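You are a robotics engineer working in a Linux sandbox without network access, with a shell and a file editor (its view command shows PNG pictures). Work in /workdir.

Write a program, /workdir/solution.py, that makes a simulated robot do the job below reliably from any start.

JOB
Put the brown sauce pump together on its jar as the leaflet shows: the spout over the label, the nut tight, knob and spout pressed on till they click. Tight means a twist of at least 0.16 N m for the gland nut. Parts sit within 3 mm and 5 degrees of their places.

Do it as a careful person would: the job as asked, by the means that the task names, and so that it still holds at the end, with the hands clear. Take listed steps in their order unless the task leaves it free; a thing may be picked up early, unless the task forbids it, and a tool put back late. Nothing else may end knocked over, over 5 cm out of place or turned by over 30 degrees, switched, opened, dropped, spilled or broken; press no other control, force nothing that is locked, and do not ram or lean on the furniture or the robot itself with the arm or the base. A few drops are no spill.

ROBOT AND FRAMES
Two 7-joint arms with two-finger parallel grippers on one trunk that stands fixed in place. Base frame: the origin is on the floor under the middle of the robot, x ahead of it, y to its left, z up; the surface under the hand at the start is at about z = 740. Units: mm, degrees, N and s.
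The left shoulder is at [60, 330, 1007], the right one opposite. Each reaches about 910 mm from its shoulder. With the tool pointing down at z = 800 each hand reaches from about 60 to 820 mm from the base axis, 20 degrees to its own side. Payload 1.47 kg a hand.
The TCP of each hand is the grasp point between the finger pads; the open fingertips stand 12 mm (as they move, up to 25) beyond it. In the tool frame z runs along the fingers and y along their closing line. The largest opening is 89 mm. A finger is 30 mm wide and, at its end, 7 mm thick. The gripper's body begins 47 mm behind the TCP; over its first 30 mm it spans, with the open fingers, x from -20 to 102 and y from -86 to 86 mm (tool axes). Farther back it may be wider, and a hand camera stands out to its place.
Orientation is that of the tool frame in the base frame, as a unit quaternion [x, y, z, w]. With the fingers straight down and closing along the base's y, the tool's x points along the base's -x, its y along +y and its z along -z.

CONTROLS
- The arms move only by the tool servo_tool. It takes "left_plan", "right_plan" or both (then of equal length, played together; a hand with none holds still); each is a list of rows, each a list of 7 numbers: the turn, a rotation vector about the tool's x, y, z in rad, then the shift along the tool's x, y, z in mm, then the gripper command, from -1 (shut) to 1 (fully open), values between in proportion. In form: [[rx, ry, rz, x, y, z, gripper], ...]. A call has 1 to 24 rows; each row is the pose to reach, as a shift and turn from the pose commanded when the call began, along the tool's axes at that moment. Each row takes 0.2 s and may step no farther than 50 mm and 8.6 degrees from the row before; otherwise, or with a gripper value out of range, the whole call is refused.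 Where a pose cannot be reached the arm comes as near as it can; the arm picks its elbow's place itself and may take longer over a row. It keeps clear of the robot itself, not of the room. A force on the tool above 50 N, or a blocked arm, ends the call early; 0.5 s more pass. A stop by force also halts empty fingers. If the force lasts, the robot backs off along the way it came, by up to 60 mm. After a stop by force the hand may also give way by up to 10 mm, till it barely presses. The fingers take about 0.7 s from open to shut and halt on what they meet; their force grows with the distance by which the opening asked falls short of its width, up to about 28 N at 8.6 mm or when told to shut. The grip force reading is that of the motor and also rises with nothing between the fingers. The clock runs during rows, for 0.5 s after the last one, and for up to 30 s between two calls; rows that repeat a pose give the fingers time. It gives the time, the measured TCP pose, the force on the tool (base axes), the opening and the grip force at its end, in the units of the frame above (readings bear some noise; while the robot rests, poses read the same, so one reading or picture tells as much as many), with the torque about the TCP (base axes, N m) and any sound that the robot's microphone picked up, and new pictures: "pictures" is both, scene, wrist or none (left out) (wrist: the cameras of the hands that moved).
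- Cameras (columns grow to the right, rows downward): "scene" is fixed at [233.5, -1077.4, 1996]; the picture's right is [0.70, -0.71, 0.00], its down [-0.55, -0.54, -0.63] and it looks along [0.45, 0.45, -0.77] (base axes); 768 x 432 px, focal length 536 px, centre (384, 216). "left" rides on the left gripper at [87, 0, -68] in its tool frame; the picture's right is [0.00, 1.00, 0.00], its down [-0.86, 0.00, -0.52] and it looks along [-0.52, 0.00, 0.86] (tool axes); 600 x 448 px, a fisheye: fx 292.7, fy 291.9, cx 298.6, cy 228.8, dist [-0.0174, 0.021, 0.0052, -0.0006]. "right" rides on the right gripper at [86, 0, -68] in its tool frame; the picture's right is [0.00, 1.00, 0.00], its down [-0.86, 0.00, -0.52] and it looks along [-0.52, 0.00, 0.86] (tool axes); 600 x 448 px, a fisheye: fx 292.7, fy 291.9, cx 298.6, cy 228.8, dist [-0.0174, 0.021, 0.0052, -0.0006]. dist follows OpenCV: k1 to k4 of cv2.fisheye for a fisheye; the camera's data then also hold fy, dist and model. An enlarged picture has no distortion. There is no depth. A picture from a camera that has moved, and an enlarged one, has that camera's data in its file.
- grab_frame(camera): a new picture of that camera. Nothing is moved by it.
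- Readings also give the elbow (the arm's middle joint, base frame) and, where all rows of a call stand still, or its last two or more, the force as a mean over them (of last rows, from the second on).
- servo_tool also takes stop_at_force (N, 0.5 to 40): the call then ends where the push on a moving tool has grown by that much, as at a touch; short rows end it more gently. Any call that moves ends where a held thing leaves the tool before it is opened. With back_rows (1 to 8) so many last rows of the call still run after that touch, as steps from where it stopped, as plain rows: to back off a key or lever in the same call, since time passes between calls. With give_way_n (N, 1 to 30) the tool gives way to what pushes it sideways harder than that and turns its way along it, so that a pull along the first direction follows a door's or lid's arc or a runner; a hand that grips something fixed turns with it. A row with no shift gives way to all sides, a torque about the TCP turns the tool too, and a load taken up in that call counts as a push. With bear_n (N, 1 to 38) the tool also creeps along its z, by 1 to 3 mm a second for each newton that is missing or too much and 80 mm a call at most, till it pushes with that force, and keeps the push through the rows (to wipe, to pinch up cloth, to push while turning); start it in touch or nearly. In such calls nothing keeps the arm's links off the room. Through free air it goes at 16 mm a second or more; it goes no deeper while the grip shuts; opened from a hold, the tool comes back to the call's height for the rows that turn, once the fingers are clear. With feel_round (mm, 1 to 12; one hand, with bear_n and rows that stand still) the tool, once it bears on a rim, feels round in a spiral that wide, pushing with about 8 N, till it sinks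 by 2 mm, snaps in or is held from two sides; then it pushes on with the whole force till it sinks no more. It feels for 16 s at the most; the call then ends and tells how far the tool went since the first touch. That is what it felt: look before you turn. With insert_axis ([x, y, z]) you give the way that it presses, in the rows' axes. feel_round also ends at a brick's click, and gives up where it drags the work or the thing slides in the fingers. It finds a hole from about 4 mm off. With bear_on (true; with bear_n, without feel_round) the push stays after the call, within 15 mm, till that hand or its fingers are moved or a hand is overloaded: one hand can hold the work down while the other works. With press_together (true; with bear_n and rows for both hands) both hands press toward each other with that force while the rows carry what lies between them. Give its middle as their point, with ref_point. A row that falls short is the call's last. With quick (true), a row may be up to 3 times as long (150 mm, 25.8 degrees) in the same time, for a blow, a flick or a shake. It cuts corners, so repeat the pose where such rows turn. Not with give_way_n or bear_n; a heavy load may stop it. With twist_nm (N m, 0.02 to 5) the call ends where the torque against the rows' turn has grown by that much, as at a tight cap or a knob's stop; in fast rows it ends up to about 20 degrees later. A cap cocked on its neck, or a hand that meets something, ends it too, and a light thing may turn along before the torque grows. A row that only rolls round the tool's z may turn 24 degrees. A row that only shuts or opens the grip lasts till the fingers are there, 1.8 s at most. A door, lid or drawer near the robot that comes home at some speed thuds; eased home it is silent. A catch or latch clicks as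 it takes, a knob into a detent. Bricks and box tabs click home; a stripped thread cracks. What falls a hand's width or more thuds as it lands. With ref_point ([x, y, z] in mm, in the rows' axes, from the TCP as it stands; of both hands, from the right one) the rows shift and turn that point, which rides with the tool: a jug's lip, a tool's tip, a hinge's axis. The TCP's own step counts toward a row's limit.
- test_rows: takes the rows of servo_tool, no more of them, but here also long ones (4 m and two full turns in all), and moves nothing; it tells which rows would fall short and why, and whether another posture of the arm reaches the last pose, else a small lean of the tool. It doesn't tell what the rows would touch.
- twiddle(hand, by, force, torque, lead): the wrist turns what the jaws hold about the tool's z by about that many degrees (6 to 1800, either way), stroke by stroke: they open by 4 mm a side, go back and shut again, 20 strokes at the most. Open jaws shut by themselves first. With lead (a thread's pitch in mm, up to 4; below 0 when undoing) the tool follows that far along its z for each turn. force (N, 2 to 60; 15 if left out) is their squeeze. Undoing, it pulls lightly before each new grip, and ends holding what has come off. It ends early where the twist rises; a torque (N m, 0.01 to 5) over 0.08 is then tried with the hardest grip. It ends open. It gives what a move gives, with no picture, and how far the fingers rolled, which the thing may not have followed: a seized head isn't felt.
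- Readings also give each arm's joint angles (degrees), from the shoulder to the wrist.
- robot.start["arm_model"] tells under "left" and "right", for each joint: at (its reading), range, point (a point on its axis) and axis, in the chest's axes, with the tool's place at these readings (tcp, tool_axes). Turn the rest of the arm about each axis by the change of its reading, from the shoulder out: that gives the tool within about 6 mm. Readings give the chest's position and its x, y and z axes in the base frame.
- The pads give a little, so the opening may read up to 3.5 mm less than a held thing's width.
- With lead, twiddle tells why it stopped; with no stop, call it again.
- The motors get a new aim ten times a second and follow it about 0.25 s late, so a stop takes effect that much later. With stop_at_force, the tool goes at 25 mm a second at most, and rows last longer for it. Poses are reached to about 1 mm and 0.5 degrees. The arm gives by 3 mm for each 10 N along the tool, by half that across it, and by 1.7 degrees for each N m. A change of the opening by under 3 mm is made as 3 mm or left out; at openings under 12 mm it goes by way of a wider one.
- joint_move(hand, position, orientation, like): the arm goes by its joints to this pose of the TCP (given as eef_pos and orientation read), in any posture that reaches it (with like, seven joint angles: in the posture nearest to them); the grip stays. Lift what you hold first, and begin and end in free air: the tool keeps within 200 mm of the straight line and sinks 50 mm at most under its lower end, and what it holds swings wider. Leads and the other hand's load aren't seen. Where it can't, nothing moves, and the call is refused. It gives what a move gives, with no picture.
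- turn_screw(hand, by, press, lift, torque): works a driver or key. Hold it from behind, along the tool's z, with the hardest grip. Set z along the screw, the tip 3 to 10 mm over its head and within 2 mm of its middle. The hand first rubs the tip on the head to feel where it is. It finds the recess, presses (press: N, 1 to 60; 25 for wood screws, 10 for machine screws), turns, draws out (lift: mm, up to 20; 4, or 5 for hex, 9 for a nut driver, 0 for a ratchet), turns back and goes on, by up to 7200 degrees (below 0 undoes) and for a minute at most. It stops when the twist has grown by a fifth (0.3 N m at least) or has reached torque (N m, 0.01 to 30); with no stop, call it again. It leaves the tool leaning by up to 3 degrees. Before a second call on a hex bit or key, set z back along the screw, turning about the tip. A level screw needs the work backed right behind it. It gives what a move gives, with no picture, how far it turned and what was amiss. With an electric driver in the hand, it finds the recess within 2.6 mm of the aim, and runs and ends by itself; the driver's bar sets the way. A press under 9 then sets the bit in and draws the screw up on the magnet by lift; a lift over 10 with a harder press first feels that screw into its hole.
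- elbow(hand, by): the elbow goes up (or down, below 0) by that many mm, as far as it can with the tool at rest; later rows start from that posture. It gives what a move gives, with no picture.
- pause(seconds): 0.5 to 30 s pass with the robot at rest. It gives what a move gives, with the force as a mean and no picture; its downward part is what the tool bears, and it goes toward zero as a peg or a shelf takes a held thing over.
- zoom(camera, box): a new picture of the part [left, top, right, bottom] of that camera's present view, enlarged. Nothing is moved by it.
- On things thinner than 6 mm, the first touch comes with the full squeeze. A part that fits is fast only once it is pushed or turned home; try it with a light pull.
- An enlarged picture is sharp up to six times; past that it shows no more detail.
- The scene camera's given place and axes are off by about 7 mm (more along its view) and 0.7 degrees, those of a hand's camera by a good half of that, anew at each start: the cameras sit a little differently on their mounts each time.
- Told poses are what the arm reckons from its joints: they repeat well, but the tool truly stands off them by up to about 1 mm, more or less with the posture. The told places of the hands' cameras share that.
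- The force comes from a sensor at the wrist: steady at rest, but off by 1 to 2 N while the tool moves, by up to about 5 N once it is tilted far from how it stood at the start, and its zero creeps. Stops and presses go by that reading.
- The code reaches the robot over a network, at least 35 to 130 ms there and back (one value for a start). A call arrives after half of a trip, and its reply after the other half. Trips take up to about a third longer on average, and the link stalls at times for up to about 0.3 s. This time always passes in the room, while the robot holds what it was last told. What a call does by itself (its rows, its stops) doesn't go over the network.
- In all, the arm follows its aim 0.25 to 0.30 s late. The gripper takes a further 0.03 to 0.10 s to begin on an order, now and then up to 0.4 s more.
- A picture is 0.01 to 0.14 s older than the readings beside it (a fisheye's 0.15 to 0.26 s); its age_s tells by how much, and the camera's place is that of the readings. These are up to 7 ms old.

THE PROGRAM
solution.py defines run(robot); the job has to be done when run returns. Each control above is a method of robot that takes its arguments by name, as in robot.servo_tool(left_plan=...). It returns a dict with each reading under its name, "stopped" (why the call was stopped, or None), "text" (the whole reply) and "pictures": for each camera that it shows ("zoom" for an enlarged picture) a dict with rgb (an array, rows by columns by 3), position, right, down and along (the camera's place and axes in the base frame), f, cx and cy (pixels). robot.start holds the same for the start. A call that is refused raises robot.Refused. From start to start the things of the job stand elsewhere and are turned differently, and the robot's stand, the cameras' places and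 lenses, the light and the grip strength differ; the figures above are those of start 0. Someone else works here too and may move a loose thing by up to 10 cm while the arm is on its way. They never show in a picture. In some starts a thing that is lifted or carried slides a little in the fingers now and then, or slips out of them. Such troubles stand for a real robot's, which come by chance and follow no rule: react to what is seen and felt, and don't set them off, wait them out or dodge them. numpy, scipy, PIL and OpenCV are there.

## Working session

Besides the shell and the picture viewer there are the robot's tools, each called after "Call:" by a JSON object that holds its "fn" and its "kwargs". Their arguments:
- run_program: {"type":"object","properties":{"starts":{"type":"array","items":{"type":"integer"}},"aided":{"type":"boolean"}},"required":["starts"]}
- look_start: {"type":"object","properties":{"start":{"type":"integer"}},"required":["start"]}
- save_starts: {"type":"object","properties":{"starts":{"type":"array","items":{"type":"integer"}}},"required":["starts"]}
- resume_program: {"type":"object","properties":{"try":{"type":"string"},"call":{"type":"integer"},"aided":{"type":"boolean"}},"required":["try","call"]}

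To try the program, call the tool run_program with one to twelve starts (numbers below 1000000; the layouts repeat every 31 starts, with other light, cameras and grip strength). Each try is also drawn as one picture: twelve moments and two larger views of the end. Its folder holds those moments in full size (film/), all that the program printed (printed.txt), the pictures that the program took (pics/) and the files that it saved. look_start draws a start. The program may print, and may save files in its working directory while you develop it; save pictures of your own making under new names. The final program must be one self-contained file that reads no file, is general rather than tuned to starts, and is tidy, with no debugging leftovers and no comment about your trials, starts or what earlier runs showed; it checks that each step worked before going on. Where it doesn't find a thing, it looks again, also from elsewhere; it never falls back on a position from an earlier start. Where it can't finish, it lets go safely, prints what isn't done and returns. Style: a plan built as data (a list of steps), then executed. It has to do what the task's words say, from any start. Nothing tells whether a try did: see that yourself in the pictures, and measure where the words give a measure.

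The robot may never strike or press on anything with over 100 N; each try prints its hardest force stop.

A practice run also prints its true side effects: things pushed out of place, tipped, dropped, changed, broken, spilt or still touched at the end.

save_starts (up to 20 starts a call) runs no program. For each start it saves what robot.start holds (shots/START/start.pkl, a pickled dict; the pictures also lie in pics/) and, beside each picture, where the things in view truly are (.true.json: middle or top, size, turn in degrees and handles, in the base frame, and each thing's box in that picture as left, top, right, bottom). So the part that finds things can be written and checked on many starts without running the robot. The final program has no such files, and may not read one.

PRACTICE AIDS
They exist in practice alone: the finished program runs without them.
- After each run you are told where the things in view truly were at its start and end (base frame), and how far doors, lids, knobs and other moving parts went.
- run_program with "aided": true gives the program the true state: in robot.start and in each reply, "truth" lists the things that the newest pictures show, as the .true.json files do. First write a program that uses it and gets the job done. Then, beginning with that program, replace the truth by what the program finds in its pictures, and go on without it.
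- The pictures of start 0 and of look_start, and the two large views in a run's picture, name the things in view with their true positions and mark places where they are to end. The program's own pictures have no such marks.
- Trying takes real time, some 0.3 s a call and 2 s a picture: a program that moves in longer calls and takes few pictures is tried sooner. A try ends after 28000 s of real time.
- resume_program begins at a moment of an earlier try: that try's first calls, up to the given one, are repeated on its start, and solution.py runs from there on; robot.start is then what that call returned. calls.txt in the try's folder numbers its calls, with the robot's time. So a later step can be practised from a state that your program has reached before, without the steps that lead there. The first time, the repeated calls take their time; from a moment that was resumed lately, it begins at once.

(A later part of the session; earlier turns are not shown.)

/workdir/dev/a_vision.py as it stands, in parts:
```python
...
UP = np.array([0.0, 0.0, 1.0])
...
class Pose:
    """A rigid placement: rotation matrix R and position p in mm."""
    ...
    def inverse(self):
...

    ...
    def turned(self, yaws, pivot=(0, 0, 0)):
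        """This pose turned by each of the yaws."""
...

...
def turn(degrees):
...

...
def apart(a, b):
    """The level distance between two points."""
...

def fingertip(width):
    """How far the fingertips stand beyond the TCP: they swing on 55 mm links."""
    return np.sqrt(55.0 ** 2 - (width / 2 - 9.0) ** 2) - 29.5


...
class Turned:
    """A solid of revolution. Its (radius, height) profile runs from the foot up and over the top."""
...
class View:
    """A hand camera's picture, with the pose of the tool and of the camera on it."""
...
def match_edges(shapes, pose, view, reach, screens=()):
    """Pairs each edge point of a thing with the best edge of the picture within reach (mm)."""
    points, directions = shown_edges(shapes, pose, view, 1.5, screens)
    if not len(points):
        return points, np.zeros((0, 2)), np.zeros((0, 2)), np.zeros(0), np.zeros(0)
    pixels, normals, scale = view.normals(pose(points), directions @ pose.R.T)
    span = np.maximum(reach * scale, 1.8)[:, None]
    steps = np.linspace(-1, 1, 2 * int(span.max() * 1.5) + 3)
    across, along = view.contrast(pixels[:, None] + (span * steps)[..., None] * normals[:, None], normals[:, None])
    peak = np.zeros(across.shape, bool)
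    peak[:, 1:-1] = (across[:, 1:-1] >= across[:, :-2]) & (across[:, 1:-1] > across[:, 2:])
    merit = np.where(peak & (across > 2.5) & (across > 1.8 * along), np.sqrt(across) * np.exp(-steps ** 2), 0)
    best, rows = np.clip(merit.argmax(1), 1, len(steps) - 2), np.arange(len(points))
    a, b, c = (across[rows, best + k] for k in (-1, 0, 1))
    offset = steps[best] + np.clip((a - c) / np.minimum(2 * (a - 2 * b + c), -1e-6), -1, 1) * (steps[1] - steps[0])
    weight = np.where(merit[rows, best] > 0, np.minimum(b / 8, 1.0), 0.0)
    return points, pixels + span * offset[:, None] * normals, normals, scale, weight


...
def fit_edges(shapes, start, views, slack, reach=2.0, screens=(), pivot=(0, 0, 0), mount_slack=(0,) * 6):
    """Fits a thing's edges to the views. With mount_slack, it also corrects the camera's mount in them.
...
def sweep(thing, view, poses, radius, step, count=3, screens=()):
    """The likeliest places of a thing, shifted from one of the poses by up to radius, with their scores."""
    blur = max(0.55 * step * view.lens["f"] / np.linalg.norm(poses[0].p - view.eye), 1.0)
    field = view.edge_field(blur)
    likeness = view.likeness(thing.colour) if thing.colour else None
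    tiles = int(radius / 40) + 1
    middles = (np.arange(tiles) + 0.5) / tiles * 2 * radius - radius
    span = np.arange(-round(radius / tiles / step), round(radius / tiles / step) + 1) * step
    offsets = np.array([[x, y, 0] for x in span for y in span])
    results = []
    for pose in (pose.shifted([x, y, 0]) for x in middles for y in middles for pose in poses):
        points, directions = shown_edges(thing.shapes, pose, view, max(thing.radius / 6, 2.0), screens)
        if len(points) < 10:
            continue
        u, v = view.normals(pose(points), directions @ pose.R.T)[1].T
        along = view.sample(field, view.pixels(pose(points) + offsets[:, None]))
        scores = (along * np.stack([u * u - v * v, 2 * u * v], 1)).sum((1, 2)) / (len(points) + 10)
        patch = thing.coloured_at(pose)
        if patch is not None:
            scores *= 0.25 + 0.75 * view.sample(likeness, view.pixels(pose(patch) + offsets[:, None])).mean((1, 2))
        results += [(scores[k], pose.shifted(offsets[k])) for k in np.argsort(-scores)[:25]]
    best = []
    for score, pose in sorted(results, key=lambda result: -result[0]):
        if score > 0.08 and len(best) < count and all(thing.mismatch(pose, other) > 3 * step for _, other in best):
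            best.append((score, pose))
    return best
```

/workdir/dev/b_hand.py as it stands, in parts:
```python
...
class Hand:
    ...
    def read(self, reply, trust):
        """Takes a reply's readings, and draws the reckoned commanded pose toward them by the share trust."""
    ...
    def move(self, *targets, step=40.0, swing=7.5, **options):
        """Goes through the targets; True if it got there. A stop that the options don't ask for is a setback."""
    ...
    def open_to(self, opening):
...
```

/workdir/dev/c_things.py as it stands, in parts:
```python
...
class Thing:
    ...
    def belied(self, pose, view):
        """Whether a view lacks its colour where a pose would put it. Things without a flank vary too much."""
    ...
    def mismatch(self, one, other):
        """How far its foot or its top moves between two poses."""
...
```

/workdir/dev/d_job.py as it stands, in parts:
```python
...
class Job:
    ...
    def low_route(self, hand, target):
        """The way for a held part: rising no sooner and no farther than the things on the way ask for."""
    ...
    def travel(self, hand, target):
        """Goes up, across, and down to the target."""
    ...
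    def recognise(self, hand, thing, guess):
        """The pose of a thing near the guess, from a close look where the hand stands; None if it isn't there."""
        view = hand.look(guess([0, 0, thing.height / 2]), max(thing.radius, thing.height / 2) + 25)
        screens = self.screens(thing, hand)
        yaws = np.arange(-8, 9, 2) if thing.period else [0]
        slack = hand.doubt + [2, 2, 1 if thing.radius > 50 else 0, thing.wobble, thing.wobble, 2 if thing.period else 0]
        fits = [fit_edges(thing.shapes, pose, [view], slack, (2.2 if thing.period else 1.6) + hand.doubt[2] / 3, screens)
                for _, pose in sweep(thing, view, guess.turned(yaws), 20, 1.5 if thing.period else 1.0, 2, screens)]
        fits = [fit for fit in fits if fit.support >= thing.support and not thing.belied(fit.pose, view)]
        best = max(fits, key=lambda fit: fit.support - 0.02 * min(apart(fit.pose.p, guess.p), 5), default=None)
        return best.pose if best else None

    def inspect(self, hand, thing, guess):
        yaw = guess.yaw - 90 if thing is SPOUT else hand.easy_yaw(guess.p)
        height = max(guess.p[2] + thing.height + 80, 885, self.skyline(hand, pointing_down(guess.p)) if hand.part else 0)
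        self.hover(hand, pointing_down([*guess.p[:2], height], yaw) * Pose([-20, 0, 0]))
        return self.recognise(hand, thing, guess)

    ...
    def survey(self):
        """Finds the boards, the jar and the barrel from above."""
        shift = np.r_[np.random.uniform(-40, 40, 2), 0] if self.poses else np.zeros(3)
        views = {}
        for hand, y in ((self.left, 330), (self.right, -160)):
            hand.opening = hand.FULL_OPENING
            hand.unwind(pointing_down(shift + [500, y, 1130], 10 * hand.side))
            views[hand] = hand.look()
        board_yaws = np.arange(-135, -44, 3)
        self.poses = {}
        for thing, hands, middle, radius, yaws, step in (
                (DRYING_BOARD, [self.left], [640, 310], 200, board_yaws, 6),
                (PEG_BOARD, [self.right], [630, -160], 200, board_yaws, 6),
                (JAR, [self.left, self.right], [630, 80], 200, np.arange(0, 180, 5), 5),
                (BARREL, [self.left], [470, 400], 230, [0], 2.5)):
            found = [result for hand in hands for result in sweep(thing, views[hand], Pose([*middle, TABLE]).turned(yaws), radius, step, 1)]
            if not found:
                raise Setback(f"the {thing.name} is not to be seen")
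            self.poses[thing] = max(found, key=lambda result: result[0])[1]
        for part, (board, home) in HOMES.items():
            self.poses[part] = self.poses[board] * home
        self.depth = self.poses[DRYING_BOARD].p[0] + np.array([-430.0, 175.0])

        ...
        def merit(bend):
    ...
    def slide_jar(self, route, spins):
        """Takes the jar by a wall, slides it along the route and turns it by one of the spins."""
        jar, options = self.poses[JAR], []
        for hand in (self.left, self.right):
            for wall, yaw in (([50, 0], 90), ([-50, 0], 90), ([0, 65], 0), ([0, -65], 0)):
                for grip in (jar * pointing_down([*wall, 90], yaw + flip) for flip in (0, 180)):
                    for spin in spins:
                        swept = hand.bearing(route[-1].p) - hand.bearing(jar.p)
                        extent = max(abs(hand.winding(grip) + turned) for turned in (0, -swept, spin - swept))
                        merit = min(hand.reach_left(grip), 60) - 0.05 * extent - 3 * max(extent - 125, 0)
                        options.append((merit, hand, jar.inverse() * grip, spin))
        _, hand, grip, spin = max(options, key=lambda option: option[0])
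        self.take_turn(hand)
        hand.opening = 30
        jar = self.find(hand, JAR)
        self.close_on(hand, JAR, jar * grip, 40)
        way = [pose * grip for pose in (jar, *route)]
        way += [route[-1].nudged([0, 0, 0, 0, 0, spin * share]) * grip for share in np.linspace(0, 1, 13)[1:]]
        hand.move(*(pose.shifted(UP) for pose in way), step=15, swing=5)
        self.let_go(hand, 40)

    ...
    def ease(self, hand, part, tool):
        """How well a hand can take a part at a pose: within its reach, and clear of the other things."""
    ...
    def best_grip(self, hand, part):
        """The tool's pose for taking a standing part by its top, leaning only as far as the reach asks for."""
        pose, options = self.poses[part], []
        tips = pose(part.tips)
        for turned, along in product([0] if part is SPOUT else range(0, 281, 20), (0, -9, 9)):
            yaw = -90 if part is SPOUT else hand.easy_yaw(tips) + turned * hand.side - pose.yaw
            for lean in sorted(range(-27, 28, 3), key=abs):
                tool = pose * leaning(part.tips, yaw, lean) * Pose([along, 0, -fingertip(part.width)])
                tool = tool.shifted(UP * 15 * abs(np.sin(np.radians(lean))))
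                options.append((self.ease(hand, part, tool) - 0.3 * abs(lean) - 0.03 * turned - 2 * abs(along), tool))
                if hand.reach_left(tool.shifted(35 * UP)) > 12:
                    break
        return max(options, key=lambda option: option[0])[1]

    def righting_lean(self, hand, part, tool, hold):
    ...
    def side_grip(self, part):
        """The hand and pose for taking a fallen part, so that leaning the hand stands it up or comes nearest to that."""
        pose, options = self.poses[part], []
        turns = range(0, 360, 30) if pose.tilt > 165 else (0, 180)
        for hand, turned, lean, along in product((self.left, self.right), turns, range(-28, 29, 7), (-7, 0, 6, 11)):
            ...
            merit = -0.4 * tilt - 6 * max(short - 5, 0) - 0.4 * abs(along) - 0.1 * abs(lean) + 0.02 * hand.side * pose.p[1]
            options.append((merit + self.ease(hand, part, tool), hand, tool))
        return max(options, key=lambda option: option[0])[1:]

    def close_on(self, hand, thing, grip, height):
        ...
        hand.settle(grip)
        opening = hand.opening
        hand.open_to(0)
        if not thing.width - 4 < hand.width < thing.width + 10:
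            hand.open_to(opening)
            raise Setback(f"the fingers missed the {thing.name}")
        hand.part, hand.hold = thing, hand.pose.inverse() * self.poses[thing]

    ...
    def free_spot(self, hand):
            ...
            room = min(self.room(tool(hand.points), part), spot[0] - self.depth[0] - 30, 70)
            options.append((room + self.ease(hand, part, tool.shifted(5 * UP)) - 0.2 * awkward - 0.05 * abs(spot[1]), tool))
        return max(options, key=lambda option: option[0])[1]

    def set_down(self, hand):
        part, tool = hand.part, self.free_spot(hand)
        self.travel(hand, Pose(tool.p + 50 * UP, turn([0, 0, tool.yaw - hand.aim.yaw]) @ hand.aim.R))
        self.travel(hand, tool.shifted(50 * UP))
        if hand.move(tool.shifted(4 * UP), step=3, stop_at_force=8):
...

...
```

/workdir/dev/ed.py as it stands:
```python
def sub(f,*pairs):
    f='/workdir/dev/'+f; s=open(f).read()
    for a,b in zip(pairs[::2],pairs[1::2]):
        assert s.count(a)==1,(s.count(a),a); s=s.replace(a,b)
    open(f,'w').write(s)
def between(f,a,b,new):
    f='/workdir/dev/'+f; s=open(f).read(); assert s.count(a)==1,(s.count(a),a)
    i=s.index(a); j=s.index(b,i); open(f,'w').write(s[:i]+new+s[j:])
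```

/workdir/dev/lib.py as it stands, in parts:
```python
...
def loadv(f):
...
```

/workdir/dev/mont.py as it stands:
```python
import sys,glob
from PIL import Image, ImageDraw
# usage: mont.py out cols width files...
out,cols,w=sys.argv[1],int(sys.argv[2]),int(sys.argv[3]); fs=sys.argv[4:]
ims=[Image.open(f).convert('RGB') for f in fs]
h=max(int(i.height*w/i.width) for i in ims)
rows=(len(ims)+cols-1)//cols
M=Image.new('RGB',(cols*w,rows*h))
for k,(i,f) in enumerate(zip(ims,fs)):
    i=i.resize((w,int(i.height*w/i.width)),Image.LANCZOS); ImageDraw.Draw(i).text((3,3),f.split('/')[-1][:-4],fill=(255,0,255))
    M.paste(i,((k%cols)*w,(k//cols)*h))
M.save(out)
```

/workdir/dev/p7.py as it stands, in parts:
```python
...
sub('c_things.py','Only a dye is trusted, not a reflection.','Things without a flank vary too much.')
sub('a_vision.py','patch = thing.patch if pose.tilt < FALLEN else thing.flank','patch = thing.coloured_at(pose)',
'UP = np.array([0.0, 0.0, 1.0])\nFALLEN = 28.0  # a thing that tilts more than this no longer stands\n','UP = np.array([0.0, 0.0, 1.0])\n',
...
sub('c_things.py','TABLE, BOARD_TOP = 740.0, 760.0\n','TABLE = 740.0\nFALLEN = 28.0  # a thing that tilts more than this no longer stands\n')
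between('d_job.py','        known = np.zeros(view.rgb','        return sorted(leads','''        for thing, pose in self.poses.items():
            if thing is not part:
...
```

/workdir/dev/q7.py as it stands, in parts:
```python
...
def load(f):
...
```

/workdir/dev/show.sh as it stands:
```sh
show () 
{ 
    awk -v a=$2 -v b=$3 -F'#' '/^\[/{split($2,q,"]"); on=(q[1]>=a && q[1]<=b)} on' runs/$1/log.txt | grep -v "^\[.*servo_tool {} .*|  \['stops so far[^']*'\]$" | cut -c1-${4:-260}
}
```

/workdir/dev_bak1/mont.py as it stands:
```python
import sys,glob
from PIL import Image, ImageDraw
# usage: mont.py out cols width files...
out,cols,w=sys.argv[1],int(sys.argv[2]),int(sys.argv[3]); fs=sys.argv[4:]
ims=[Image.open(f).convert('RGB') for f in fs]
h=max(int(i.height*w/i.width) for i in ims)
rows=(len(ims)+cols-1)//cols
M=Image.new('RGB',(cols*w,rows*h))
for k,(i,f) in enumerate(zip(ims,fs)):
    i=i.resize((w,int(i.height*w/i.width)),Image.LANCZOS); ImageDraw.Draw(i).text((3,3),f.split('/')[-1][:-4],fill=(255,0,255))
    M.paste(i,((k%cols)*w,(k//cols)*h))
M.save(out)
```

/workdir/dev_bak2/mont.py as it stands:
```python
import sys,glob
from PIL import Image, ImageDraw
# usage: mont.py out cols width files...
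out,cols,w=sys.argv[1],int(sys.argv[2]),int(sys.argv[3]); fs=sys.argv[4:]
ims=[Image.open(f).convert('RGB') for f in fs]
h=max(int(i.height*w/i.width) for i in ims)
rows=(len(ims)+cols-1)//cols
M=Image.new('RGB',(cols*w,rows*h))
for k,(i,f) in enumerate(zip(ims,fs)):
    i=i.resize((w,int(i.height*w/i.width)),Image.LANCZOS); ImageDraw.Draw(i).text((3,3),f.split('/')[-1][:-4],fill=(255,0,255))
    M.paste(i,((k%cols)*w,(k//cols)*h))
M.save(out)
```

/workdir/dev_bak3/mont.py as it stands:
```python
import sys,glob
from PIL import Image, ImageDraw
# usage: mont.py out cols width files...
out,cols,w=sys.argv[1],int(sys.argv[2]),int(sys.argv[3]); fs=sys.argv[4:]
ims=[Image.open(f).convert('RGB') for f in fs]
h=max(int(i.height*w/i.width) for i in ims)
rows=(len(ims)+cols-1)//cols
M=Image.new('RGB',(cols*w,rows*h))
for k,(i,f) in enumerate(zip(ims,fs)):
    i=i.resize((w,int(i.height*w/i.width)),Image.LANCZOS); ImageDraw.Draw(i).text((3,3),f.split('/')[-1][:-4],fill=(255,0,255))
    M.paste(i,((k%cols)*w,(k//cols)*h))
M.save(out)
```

```bash
cd /workdir/dev && python3 - <<'E'
from ed import *
between('d_job.py',"        fits = [fit_edges(thing.shapes, pose, [view], slack, (2.2","    def inspect(",'''        options = []
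        for score, pose in sweep(thing, view, guess.turned(yaws), 20, 1.5 if thing.period else 1.0, 2, screens):
            fit = fit_edges(thing.shapes, pose, [view], slack, (2.2 if thing.period else 1.6) + hand.doubt[2] / 3, screens)
            if fit.support >= thing.support and not thing.belied(fit.pose, view):
                options.append((score + fit.support - 0.01 * min(apart(fit.pose.p, guess.p), 5), fit.pose))
        return best(options) if options else None

''')
sub('a_vision.py','''def fingertip(width):''','''def best(options):
    """The choice with the highest merit, of pairs of merit and choice."""
    return max(options, key=lambda option: option[0])[1]


def fingertip(width):''',
'''    best = []
    for score, pose in sorted(results, key=lambda result: -result[0]):
        if score > 0.08 and len(best) < count and all(thing.mismatch(pose, other) > 3 * step for _, other in best):
            best.append((score, pose))
    return best''','''    found = []
    for score, pose in sorted(results, key=lambda result: -result[0]):
        if score > 0.08 and len(found) < count and all(thing.mismatch(pose, other) > 3 * step for _, other in found):
            found.append((score, pose))
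    return found''',
'''    best, rows = np.clip(merit.argmax(1), 1, len(steps) - 2), np.arange(len(points))
    a, b, c = (across[rows, best + k] for k in (-1, 0, 1))
    offset = steps[best] + np.clip(''','''    top, rows = np.clip(merit.argmax(1), 1, len(steps) - 2), np.arange(len(points))
    a, b, c = (across[rows, top + k] for k in (-1, 0, 1))
    offset = steps[top] + np.clip(''',"np.where(merit[rows, best] > 0","np.where(merit[rows, top] > 0")
sub('d_job.py',"max(found, key=lambda result: result[0])[1]","best(found)",
"options.append((merit, hand, jar.inverse() * grip, spin))\n        _, hand, grip, spin = max(options, key=lambda option: option[0])","options.append((merit, (hand, jar.inverse() * grip, spin)))\n        hand, grip, spin = best(options)",
"                    break\n        return max(options, key=lambda option: option[0])[1]","                    break\n        return best(options)",
"self.ease(hand, part, tool), hand, tool))\n        return max(options, key=lambda option: option[0])[1:]","self.ease(hand, part, tool), (hand, tool)))\n        return best(options)",
"abs(spot[1]), tool))\n        return max(options, key=lambda option: option[0])[1]","abs(spot[1]), tool))\n        return best(options)",
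"        self.travel(hand, Pose(tool.p + 50 * UP, turn([0, 0, tool.yaw - hand.aim.yaw]) @ hand.aim.R))\n","        hand.move(*self.low_route(hand, Pose(tool.p + 50 * UP, turn([0, 0, tool.yaw - hand.aim.yaw]) @ hand.aim.R)))\n",
"""        opening = hand.opening
        hand.open_to(0)
""","""        opening = hand.opening
        if thing.soft:  # fingers that shut fast ride up over rubber
            for width in np.arange(2 * thing.radius + 3, thing.width + 3, -6):
                hand.open_to(width)
        hand.open_to(0)
""")
E
cd ..; . dev/show.sh; grep -n "== press the knob\|SETBACK\|FLIPPED" runs/036_start65/log.txt | tail -9; grep -A200 "FLIPPED plunger knob\|FLIPPED knob" runs/036_start65/log.txt | grep -v "touch\|recognise\|sweep\|see_board" | cut -c1-200 | head -48
```

```text
57:[217 #129] !! FLIPPED seal
199:[702 #417] == press the knob on
208:[761 #441] !! FLIPPED knob
273:[1105 #686] !! SETBACK the knob does not go in
275:[1109 #689] == press the knob on
314:[1305 #880] !! SETBACK the knob does not go in
318:[1328 #890] == press the knob on
[761 #441] !! FLIPPED knob
[803 #465]    examine v59 knob at [ 341. -111.  769.] -> OK [354.7 -98.2 755.4] tilt 66 sup 0.81 n 500 TRUE [355.0, -98.0, 756.0] tilt 65 9s
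[803 #465]    side_grip right yaw -266 hold [ 0.   0.  14.6] lean 0 -> 66
[824 #470]    open_to 0 -> w 37.1 sq 27.9 p [ 355.1 -102.6  772.3] F [ 0.2 -0.1 -0.3]
[824 #470]    close_on right knob w 37.1 yaw -266 lean 0 reach 348 err [ 0.1 -0.1  0.4] F [ 0.2 -0.1 -0.3] J [ 32.   5.   6. 149.  -1.  26. 125.]
[852 #477]    let_go foot [ 340.9 -116.4  739.8] F [ 0.5  0.3 -0.2]
[853 #478]    open_to 54 -> w 54.0 sq 0.0 p [ 340.7 -129.9  764.6] F [ 0.6  0.  -0.6]
[895 #503]    examine v63 knob at [ 340. -117.  754.] -> OK [ 341.  -116.7  753.8] tilt 0 sup 0.97 n 356 TRUE [341.0, -116.0, 754.0] tilt 0 9s
[913 #507]    open_to 0 -> w 37.4 sq 28.4 p [ 340.9 -116.5  777. ] F [ 0.6 -0.1 -0.4]
[913 #507]    close_on right knob w 37.4 yaw -20 lean 0 reach 368 err [-0.1  0.2 -0.6] F [ 0.6 -0.1 -0.4] J [  71.    1.  -33.  153.    2.   26. -124.]
[928 #513]    v64 see_held knob sup 0.75 n 97 p [-2.1 -0.4 37. ] yaw -19.9 d [-1.8 -0.3  0. ] [-0.  0. -0.] TRUE [415.0, 37.0] z[979.0, 1011.0] yaw -135.0 tilt 5
[928 #513]    v64 see_held knob sup 0.73 n 100 p [-0.  -0.1 35.4] yaw -19.9 d [ 0.3  0.1 -1.6] [-0.   1.8 -0. ] TRUE [415.0, 37.0] z[979.0, 1011.0] yaw -135.0 tilt 5
[928 #513]    v64 see_held knob sup 0.73 n 99 p [ 0.1  0.  35.3] yaw -19.9 d [ 2.3  0.2 -1.6] [-0.   6.5 -0. ] TRUE [415.0, 37.0] z[979.0, 1011.0] yaw -135.0 tilt 5
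[928 #513]    v64 see_held knob sup 0.72 n 100 p [ 0.2 -0.  35.3] yaw -19.9 d [-1.4  0.1 -1.7] [-0. -3.  0.] TRUE [415.0, 37.0] z[979.0, 1011.0] yaw -135.0 tilt 5
[928 #513]    v64 see_held knob sup 0.73 n 99 p [ 0.   0.  35.4] yaw -19.9 d [ 0.3  0.1 -5.6] [-0.   1.7 -0. ] TRUE [415.0, 37.0] z[979.0, 1011.0] yaw -135.0 tilt 5
[928 #513]    v64 see_held knob sup 0.62 n 94 p [-1.5  0.  36.3] yaw -19.9 d [ 0.7  0.2 -4.6] [-0.   2.2  0. ] TRUE [415.0, 37.0] z[979.0, 1011.0] yaw -135.0 tilt 5
[928 #513]    v64 see_held knob sup 0.56 n 100 p [-1.3 -0.5 39.3] yaw -19.8 d [-2.9 -0.3 -1.6] [-0.   0.5  0. ] TRUE [415.0, 37.0] z[979.0, 1011.0] yaw -135.0 tilt 5
[928 #513]    v64 see_held knob sup 0.18 n 96 p [ 0.  -0.  43.3] yaw -19.9 d [ 0.3  0.1 -1.7] [-0.  -0.5  0. ] TRUE [415.0, 37.0] z[979.0, 1011.0] yaw -135.0 tilt 5
[928 #513]    v64 see_held knob sup 0.18 n 93 p [-1.   0.1 43.6] yaw -19.8 d [ 1.2  0.2 -1.3] [-0.   0.6 -0. ] TRUE [415.0, 37.0] z[979.0, 1011.0] yaw -135.0 tilt 5
[928 #513]    v64 see_held knob sup 0.16 n 99 p [ 3.2  0.  44.3] yaw -19.8 d [ 1.6  0.2 -0.6] [-0.   1.5  0. ] TRUE [415.0, 37.0] z[979.0, 1011.0] yaw -135.0 tilt 5
[931 #517]    v66 see_host plunger sup 0.94 n 81 p [415.8  37.  824.8] yaw -91.1 d [0.  0.1 0. ] [ 0.2 -0.1 -0. ] TRUE [415.0, 38.0] z[824.0, 923.0] yaw -90.0 tilt 0
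[1105 #686] !! SETBACK the knob does not go in
[1105 #687]   WORLD knob [515.0, -230.0] z[760.0, 788.0] yaw -93.0 tilt 0 -> [415.0, 38.0] z[926.0, 958.0] yaw -135.0 tilt 5
[1109 #689] == press the knob on
[1112 #692]    v67 see_held knob sup 0.78 n 96 p [-2.1 -0.4 37. ] yaw -19.9 d [-0. -0.  0.] [-0.  0.  0.] TRUE [412.0, 39.0] z[978.0, 1011.0] yaw -135.0 tilt 5
[1112 #692]    v67 see_held knob sup 0.70 n 97 p [-0.5 -0.1 35.8] yaw -19.9 d [ 1.6  0.3 -1.2] [-0.   1.4 -0. ] TRUE [412.0, 39.0] z[978.0, 1011.0] yaw -135.0 tilt 5
[1112 #692]    v67 see_held knob sup 0.72 n 99 p [-0.4 -0.  35.7] yaw -19.9 d [ 3.6  0.4 -1.1] [-0.   6.1  0. ] TRUE [412.0, 39.0] z[978.0, 1011.0] yaw -135.0 tilt 5
[1112 #692]    v67 see_held knob sup 0.72 n 99 p [-0.3 -0.1 35.7] yaw -19.9 d [-0.1  0.3 -1.4] [-0.  -3.4  0. ] TRUE [412.0, 39.0] z[978.0, 1011.0] yaw -135.0 tilt 5
[1112 #692]    v67 see_held knob sup 0.72 n 98 p [-0.8 -0.2 36.1] yaw -19.9 d [ 1.3  0.3 -4.9] [-0.   1.2  0. ] TRUE [412.0, 39.0] z[978.0, 1011.0] yaw -135.0 tilt 5
[1112 #692]    v67 see_held knob sup 0.71 n 98 p [-1.  -0.2 36.2] yaw -19.9 d [ 3.   0.3 -4.5] [-0.   5.8 -0. ] TRUE [412.0, 39.0] z[978.0, 1011.0] yaw -135.0 tilt 5
[1112 #692]    v67 see_held knob sup 0.73 n 97 p [-2.2 -0.5 37.3] yaw -19.9 d [-2.  -0.1 -3.8] [-0.  -4.5 -0. ] TRUE [412.0, 39.0] z[978.0, 1011.0] yaw -135.0 tilt 5
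[1112 #692]    v67 see_held knob sup 0.54 n 84 p [-6.9 -0.2 42.8] yaw -19.8 d [-4.9  0.2 -2.2] [-0.  -7.3 -0. ] TRUE [412.0, 39.0] z[978.0, 1011.0] yaw -135.0 tilt 5
[1112 #692]    v67 see_held knob sup 0.53 n 85 p [-6.9 -0.3 42.6] yaw -19.7 d [-2.9  0.2 -2.1] [-0.  -2.6  0. ] TRUE [412.0, 39.0] z[978.0, 1011.0] yaw -135.0 tilt 5
[1112 #692]    v67 see_held knob sup 0.23 n 97 p [-1.8 -0.4 44.8] yaw -19.8 d [-1.7  0.1 -0.3] [-0.  1.  0.] TRUE [412.0, 39.0] z[978.0, 1011.0] yaw -135.0 tilt 5
[1115 #696]    v69 see_host plunger sup 0.93 n 81 p [415.6  36.9 825.1] yaw -91.0 d [-0.1 -0.2  0. ] [-0.1  0.2 -0. ] TRUE [416.0, 38.0] z[824.0, 923.0] yaw -89.0 tilt 0
[1305 #880] !! SETBACK the knob does not go in
[1326 #888]    let_go foot [ 342.  -161.2  739.3] F [ 0.5  0.1 -0.2]
[1327 #889]    open_to 54 -> w 53.6 sq 0.0 p [ 340.3 -159.6  776.2] F [ 0.4 -0.1 -0.2]
[1328 #890] == press the knob on
[1363 #913]    examine v73 knob at [ 342. -161.  753.] -> OK [ 340.4 -159.9  753.8] tilt 0 sup 0.98 n 356 TRUE [341.0, -159.0, 754.0] tilt 0 10s
[1384 #919]    open_to 0 -> w 38.2 sq 28.1 p [ 340.7 -160.3  777.4] F [ 0.3  0.  -0.2]
[1384 #919]    close_on right knob w 38.2 yaw -20 lean 0 reach 393 err [ 0.3 -0.4 -0.2] F [ 0.3  0.  -0.2] J [  74.   -4.  -44.  158.   -6.   25. -124.]
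[1399 #925]    v74 see_held knob sup 0.94 n 100 p [-0.3 -0.1 37.4] yaw -20.0 d [-0.6 -0.3  0. ] [ 0. -0. -0.] TRUE [414.0, 38.0] z[979.0, 1008.0] yaw -146.0 tilt 1
[1399 #925]    v74 see_held knob sup 0.92 n 101 p [ 0.1 -0.1 37.3] yaw -20.0 d [-0.2 -0.3 -0.1] [ 0.   1.2 -0. ] TRUE [414.0, 38.0] z[979.0, 1008.0] yaw -146.0 tilt 1
[1399 #925]    v74 see_held knob sup 0.92 n 101 p [ 0.1 -0.1 37.3] yaw -20.0 d [ 1.7 -0.3 -0. ] [-0.   6.2 -0. ] TRUE [414.0, 38.0] z[979.0, 1008.0] yaw -146.0 tilt 1
[1399 #925]    v74 see_held knob sup 0.93 n 101 p [ 0.1 -0.1 37.3] yaw -20.0 d [-2.2 -0.3  0. ] [ 0.  -3.8  0. ] TRUE [414.0, 38.0] z[979.0, 1008.0] yaw -146.0 tilt 1
[1399 #925]    v74 see_held knob sup 0.94 n 101 p [ 0.1 -0.1 37.4] yaw -20.0 d [-0.3 -0.3 -4. ] [-0.   1.2  0. ] TRUE [414.0, 38.0] z[979.0, 1008.0] yaw -146.0 tilt 1
[1399 #925]    v74 see_held knob sup 0.92 n 101 p [ 0.1 -0.1 37.4] yaw -20.0 d [ 1.6 -0.3 -4. ] [-0.   6.1 -0. ] TRUE [414.0, 38.0] z[979.0, 1008.0] yaw -146.0 tilt 1
```

```bash
cd /workdir; . dev/show.sh; show 036_start65 517 690 | grep touch | awk '{printf "%s%s%s ", $5,$6,$7}'; echo; show 036_start65 925 960 | grep -v "see_held\|recognise" | cut -c1-200;  python3 dev/mont.py /tmp/m.png 3 600 runs/036_start65/v064_knob_see_held.jpg runs/036_start65/v067_knob_see_held.jpg runs/036_start65/v074_knob_see_held.jpg; grep -h "see_held knob" runs/0{26,28,33,34,35}*/log.txt | awk '!s[$3 $2 $NF $(NF-6)]++ {printf "%s/%s ", $7,$NF}'
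```

```text
[413.0,38.6,958.8] [413.0,38.2,958.7] [414.0,37.7,958.8] [413.7,37.8,958.5] [413.4,38.9,958.8] [413.2,37.5,958.6] [414.0,38.7,958.8] [412.1,38.4,958.7] [414.3,37.5,958.7] [412.3,37.7,958.5] [412.9,39.1,958.8] [414.2,37.1,958.5] [413.8,38.4,958.7] [412.8,37.1,958.4] [413.9,38.9,958.6] [412.2,38.3,958.6] [412.5,39.2,958.5] [414.6,36.4,957.1] [415.0,38.6,958.6] [412.1,37.2,958.6] [412.9,38.9,958.7] [413.7,37.1,958.5] [414.4,39.2,958.7] [411.4,39.1,958.6] [415.0,37.7,958.6] 
[1402 #929]    v76 see_host plunger sup 0.96 n 81 p [415.6  36.7 825. ] yaw -91.0 d [-0.  -0.1  0. ] [-0.1  0.1 -0. ] TRUE [416.0, 38.0] z[824.0, 923.0] yaw -89.0 tilt 0
[1412 #938]    enter probe [-0.2 -0.2  0. ] mouth [415.3  37.  924. ] foot [414.5  36.8 916.6] F [ 0.3  0.3 -0.8]
[1414 #939]      . touch [415.4, 37.6, 949.5] F [0.3, 0.0, 0.1] 
[1422 #947]      . servo_tool {} p [416.6, 37.7, 947.5] F [-2.2, -4.3, 19.6] Tz 0.01 w 38.2 |  ['heard: snap']
[1422 #947]    press_home True F [-2.2 -4.3 19.6] foot [416.8  37.7 910.1]
[1422 #947]    let_go foot [416.8  37.7 910.1] F [-2.2 -4.3 19.6]
[1424 #948]    open_to 54 -> w 54.0 sq 0.2 p [416.2  37.5 947.7] F [ 0.5 -0.2 -0.4]
[1428 #952]    v77 confirm knob sup 1.00 n 89 p [415.3  36.7 912. ] yaw -91.0 d [-0.1 -0.2 -0. ] [0. 0. 0.] TRUE [415.0, 38.0] z[911.0, 939.0] yaw -146.0 tilt 0
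[1428 #953]   WORLD knob [415.0, 38.0] z[926.0, 959.0] yaw -136.0 tilt 5 -> [415.0, 38.0] z[911.0, 939.0] yaw -146.0 tilt 0
[1428 #953] == press the spout in
[1444 #959]      . joint_move {'hand': 'right', 'position': [380.0, -400.0, 1050.0]} p [379.9, -399.9, 1049.6] F [0.3, 0.5, -0.4] Tz 0.0 w 28.1 |  []
0.90/0 0.89/0 0.69/0 0.89/0 0.70/0 0.93/0 0.74/0 0.79/0 0.76/0 0.74/0 0.84/0 0.82/0 0.95/0 0.94/0 0.95/0 0.84/0 0.90/0 0.84/0 0.84/0 0.88/1 0.90/0 0.72/0 0.81/0 0.88/0 0.94/0 0.85/0 0.83/3 0.82/3 0.87/0 0.72/0 0.78/0 0.96/0 0.88/0 0.64/1 0.74/4 0.86/0 0.94/0 
```

View /tmp/m.png

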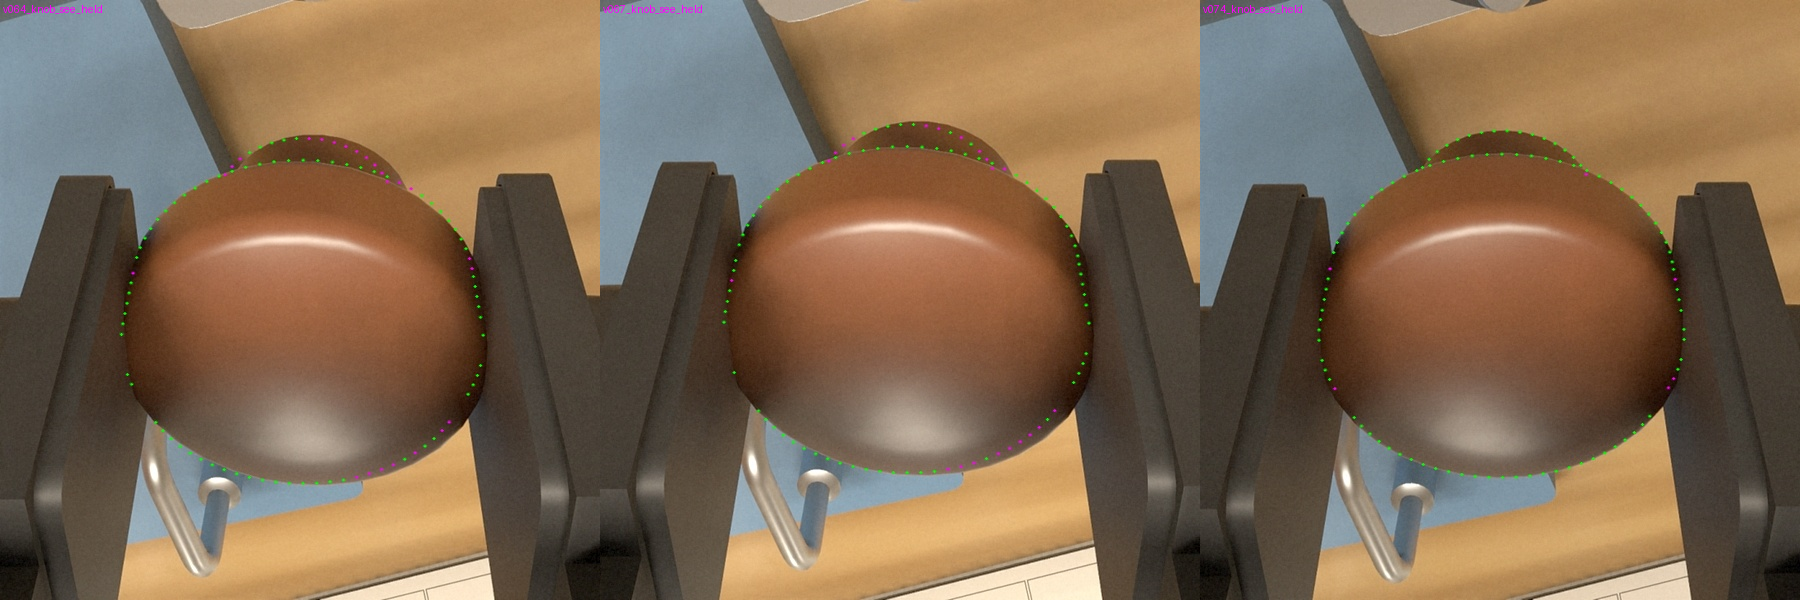

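```bash
cd /workdir/dev && grep -n "^51[0-4] \|^69[0-3] \|^92[3-6] " ../runs/036_start65/calls.txt; ls ../runs/036_start65/pics | grep zoom.png | tail -14 | tr '\n' ' '; cat ../runs/036_start65/pics/$(ls ../runs/036_start65/pics | grep zoom.json | tail -1) | tr -d ' \n' | cut -c1-500; grep -c zoom ../runs/036_start65/calls.txt; ls ../runs/036_start65/pics | grep -c zoom.png
```

```text
510:510 925.0 s servo_tool
511:511 926.5 s servo_tool
512:512 927.5 s pause
513:513 927.6 s zoom
514:514 929.1 s pause
690:690 1111.1 s servo_tool
691:691 1112.2 s pause
692:692 1112.3 s zoom
693:693 1113.8 s pause
923:923 1397.6 s servo_tool
924:924 1398.7 s pause
925:925 1398.7 s zoom
926:926 1400.2 s pause
560_zoom.png 562_zoom.png 564_zoom.png 742_zoom.png 744_zoom.png 746_zoom.png 954_zoom.png 957_zoom.png 960_zoom.png 963_zoom.png 966_zoom.png 979_zoom.png 981_zoom.png 983_zoom.png {"position":[332.3,67.7,1084.7],"right":[0.3431,0.9393,0.0032],"down":[0.8016,-0.2946,0.5203],"along":[0.4896,-0.176,-0.854],"f":1670.4,"cx":327.4,"cy":388.2,"age_s":0.222}
95
95
```

```bash
cd /workdir/dev && cat >> lib.py <<'E'
import json,os
def zoom_of(run,call,hand,width):
    """the View of a zoom call, in the tool's frame"""
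    d=f'/workdir/runs/{run}/'; zs=[int(l.split()[0]) for l in open(d+'calls.txt') if 'zoom' in l]
    f=sorted(glob.glob(d+'pics/*_zoom.png'),key=lambda f:int(os.path.basename(f).split('_')[0]))[zs.index(call)]
    lens=json.load(open(f[:-3]+'json')); lens['rgb']=cv2.imread(f)[:,:,::-1].copy()
    m=pickle.load(open(d+'state03.pkl','rb'))['mounts'][hand=='right']
    return View(lens,Pose(),Pose(**m),width)
E
cat > q10.py <<'E'
exec(open('/workdir/dev/lib.py').read())
cases=[(f'036_65 {c}',zoom_of('036_start65',c,'right',37.6),Pose([0,0,36.9],np.diag([-1,1,-1.])),t) for c,t in((513,5),(692,5),(925,1))]
for f in sorted(glob.glob('/workdir/runs/02[68]*/v*_knob_see_held.pkl')):
    views,n,start,screens,T=loadv(f); cases.append((f[14:-20],views[0],start,T['knob']['tilt']))
for name,v,hold,t in cases:
    pivot=hold.inverse()([0,0,15]); o=[]
    for sl,reach in (([1,.3,.03,.02,0,0],1.6),([1,.3,.03,2,1,0],1.6),([1,.3,.03,3,2,0],2.5)):
        f=fit_edges(KNOB.shapes,hold,[v],sl,reach,pivot=pivot); rv=Rotation.from_matrix(f.pose.R@hold.R.T).as_rotvec(degrees=True)
        o.append(f'sup {f.support:.2f} d {np.round(f.pose.p-hold.p,1)[:2]} r {rv.round(1)[:2]}'.ljust(42))
    print(name.ljust(17),t,*o)
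E
python3 q10.py
```

```text
036_65 513        5 sup 0.67 d [-1.8 -0.2] r [-0.  0.]         sup 0.78 d [-1.9  0.7] r [-3.1  0.4]       sup 0.81 d [-2.   1.8] r [-5.6  0.2]      
036_65 692        5 sup 0.71 d [-1.9 -0.3] r [-0.  0.]         sup 0.77 d [-2.1  0.6] r [-2.9  0. ]       sup 0.76 d [-2.3  2. ] r [-6.3 -0.4]      
036_65 925        1 sup 0.93 d [ 0.2 -0. ] r [0. 0.]           sup 0.94 d [ 0.5 -0.1] r [0.1 1.3]         sup 0.93 d [ 0.5 -0.1] r [0.2 1.4]        
026_start10/v0    0 sup 0.90 d [-0.2  0.1] r [-0.  0.]         sup 0.96 d [0.3 0.1] r [-0.2  1.8]         sup 0.96 d [0.3 0.1] r [-0.2  2. ]        
026_start11/v0    0 sup 0.89 d [-0.1  0. ] r [-0. -0.]         sup 0.99 d [0.2 0.1] r [-0.4  1.7]         sup 0.99 d [0.2 0.1] r [-0.4  1.8]        
026_start12/v0    0 sup 0.69 d [ 0.2 -0.2] r [0. 0.]           sup 0.79 d [ 1.  -0.2] r [0.  1.9]         sup 0.84 d [ 1.1 -0.2] r [-0.   2.1]      
026_start13/v0    0 sup 0.89 d [-0.2  0.6] r [-0.  0.]         sup 0.96 d [0.1 0.7] r [-0.5  1.8]         sup 0.96 d [0.1 0.7] r [-0.4  1.9]        
026_start14/v0    0 sup 0.70 d [ 0.1 -0.4] r [0. 0.]           sup 0.95 d [ 0.5 -0.5] r [0.4 2.2]         sup 0.94 d [ 0.5 -0.5] r [0.4 2.4]        
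026_start19/v0    0 sup 0.93 d [-0.   0.8] r [0. 0.]           sup 0.94 d [0.3 0.9] r [-0.1  1.2]         sup 0.93 d [0.4 0.8] r [-0.1  1.3]        
026_start4/v0     0 sup 0.74 d [-0.1  0. ] r [ 0. -0.]         sup 0.95 d [0.4 0. ] r [0.  2.1]           sup 0.95 d [0.5 0. ] r [0.1 2.4]          
026_start6/v0     0 sup 0.79 d [0.5 0.3] r [-0.  0.]           sup 0.90 d [1.3 0.3] r [-0.   1.9]         sup 0.90 d [1.4 0.3] r [-0.1  2.2]        
026_start7/v0     0 sup 0.76 d [-0.3 -0.1] r [-0.  0.]         sup 0.96 d [ 0.  -0.2] r [0.2 2.1]         sup 0.96 d [ 0.1 -0.2] r [0.3 2.3]        
026_start8/v0     0 sup 0.74 d [-0.1  0.1] r [-0.  0.]         sup 0.94 d [0.2 0.1] r [-0.2  1.8]         sup 0.94 d [0.2 0.1] r [-0.2  1.9]        
026_start9/v0     0 sup 0.84 d [-0.1 -0.6] r [0. 0.]           sup 0.96 d [ 0.2 -0.7] r [0.4 1.7]         sup 0.96 d [ 0.2 -0.7] r [0.4 1.8]        
028_start16/v0    0 sup 0.82 d [ 0. -0.] r [0. 0.]             sup 0.95 d [ 0.3 -0. ] r [-0.   1.7]       sup 0.94 d [ 0.4 -0.1] r [-0.   1.9]      
028_start17/v0    0 sup 0.95 d [ 0.  -0.2] r [ 0. -0.]         sup 0.97 d [ 0.4 -0.1] r [-0.1  1.5]       sup 0.97 d [ 0.4 -0.1] r [-0.2  1.6]      
028_start17/v0    0 sup 0.94 d [-0.1 -0. ] r [ 0. -0.]         sup 0.95 d [ 0.4 -0. ] r [-0.   1.5]       sup 0.96 d [ 0.4 -0. ] r [-0.   1.6]      
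028_start17/v0    0 sup 0.95 d [0. 0.] r [ 0. -0.]             sup 0.95 d [0.4 0. ] r [-0.   1.5]         sup 0.95 d [0.5 0. ] r [-0.   1.6]        
028_start18/v0    0 sup 0.84 d [-0.5  1. ] r [-0.  0.]         sup 0.91 d [0.3 1.2] r [-0.7  1.9]         sup 0.92 d [0.3 1.2] r [-0.6  2.1]        
028_start31/v0    0 sup 0.90 d [-0.2 -0.3] r [ 0. -0.]         sup 0.96 d [ 0.2 -0.3] r [-0.1  1.4]       sup 0.95 d [ 0.2 -0.3] r [-0.1  1.4]      
028_start32/v0    0 sup 0.84 d [ 0.4 -0.2] r [0. 0.]           sup 0.93 d [ 0.7 -0.2] r [0.2 1.8]         sup 0.93 d [ 0.8 -0.2] r [0.2 1.9]        
028_start34/v0    0 sup 0.84 d [-0.1 -0.1] r [ 0. -0.]         sup 0.96 d [ 0.2 -0.1] r [0.  1.8]         sup 0.95 d [ 0.3 -0.1] r [0.1 2. ]        
028_start35/v0    1 sup 0.88 d [-2.2 -0.2] r [0. 0.]           sup 0.86 d [-2.  -0.2] r [0.2 0.4]         sup 0.89 d [-2.  -0.3] r [0.2 0.5]        
028_start37/v0    0 sup 0.90 d [ 0.7 -0. ] r [0. 0.]           sup 0.98 d [ 1. -0.] r [0.1 1.7]           sup 0.97 d [ 1.  -0.1] r [0.1 1.8]        
028_start43/v0    0 sup 0.72 d [-0.2  0. ] r [0. 0.]           sup 0.94 d [0.5 0.1] r [-0.2  1.8]         sup 0.94 d [0.6 0.1] r [-0.   2.1]        
```

```bash
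cd /workdir/dev && cat > q11.py <<'E'
exec(open('/workdir/dev/lib.py').read())
cases=[]
for f in sorted(glob.glob('/workdir/runs/02[68]*/v*_knob_see_held.pkl'))[::2]:
    views,n,start,screens,T=loadv(f); cases.append((views[0],start))
def ev(r0=11,zb=14.5,zt=22.8,r1=17,z1=26,r2=10,z2=27.5,R=18.95):
    sh=(Turned((5,0),(r0,0),(r0,12),(R,zb),(R,zt),(r1,z1),(r2,z2),(0,28),(0,15)),); S=[]
    for v,hold in cases:
        pivot=hold.inverse()([0,0,15]); f=fit_edges(sh,hold,[v],[1,.3,.03,.02,0,0],1.6,pivot=pivot); g=fit_edges(sh,hold,[v],[1,.3,.03,3,2,0],2.5,pivot=pivot)
        S.append([f.support,f.pose.p[0]-hold.p[0],g.support,g.pose.p[0]-hold.p[0],Rotation.from_matrix(g.pose.R@hold.R.T).as_rotvec(degrees=True)[1]])
    return np.mean(S,0)
for k in (dict(),dict(r0=11.4),dict(r0=11.8),dict(zb=14),dict(zb=15),dict(z1=26.6),dict(z1=25.4),dict(z2=28),dict(r0=11.4,z1=26.6),dict(r0=11.4,z1=26.6,z2=28),dict(r0=11.4,zb=15,z1=26.6)): print(k,ev(**k))
E
python3 q11.py
```

```text
{} [0.83 0.01 0.95 0.47 1.95]
{'r0': 11.4} [ 0.82 -0.35  0.88  0.01  0.96]
{'r0': 11.8} [ 0.78 -0.48  0.78 -0.06  0.76]
{'zb': 14} [0.68 0.19 0.95 0.63 3.06]
{'zb': 15} [0.92 0.07 0.93 0.34 0.92]
{'z1': 26.6} [ 0.59 -0.09  0.58  0.13 -0.76]
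{'z1': 25.4} [ 0.91 -0.32  0.92 -0.13  0.62]
{'z2': 28} [0.83 0.01 0.95 0.47 1.95]
{'r0': 11.4, 'z1': 26.6} [ 0.6  -0.22  0.57 -0.51 -1.83]
{'r0': 11.4, 'z1': 26.6, 'z2': 28} [ 0.6  -0.22  0.57 -0.51 -1.83]
{'r0': 11.4, 'zb': 15, 'z1': 26.6} [ 0.6  -0.15  0.58 -0.57 -2.17]
```

```bash
cd /workdir/dev && sed -i '$d' q11.py && cat >> q11.py <<'E'
for k in (dict(zb=15,z1=25.7),dict(zb=14.8,z1=25.7),dict(zb=14.8,z1=25.6,r0=11.1),dict(zb=15.2,z1=25.8),dict(zb=15.3),dict(zb=15,z1=25.5)): print(k,ev(**k))
E
python3 q11.py
```

```text
{'zb': 15, 'z1': 25.7} [0.94 0.02 0.94 0.17 0.52]
{'zb': 14.8, 'z1': 25.7} [ 0.95 -0.05  0.95  0.21  0.9 ]
{'zb': 14.8, 'z1': 25.6, 'r0': 11.1} [ 0.95 -0.11  0.95  0.05  0.56]
{'zb': 15.2, 'z1': 25.8} [0.94 0.11 0.94 0.2  0.3 ]
{'zb': 15.3} [0.92 0.17 0.93 0.27 0.31]
{'zb': 15, 'z1': 25.5} [ 0.93 -0.03  0.93 -0.03  0.09]
```

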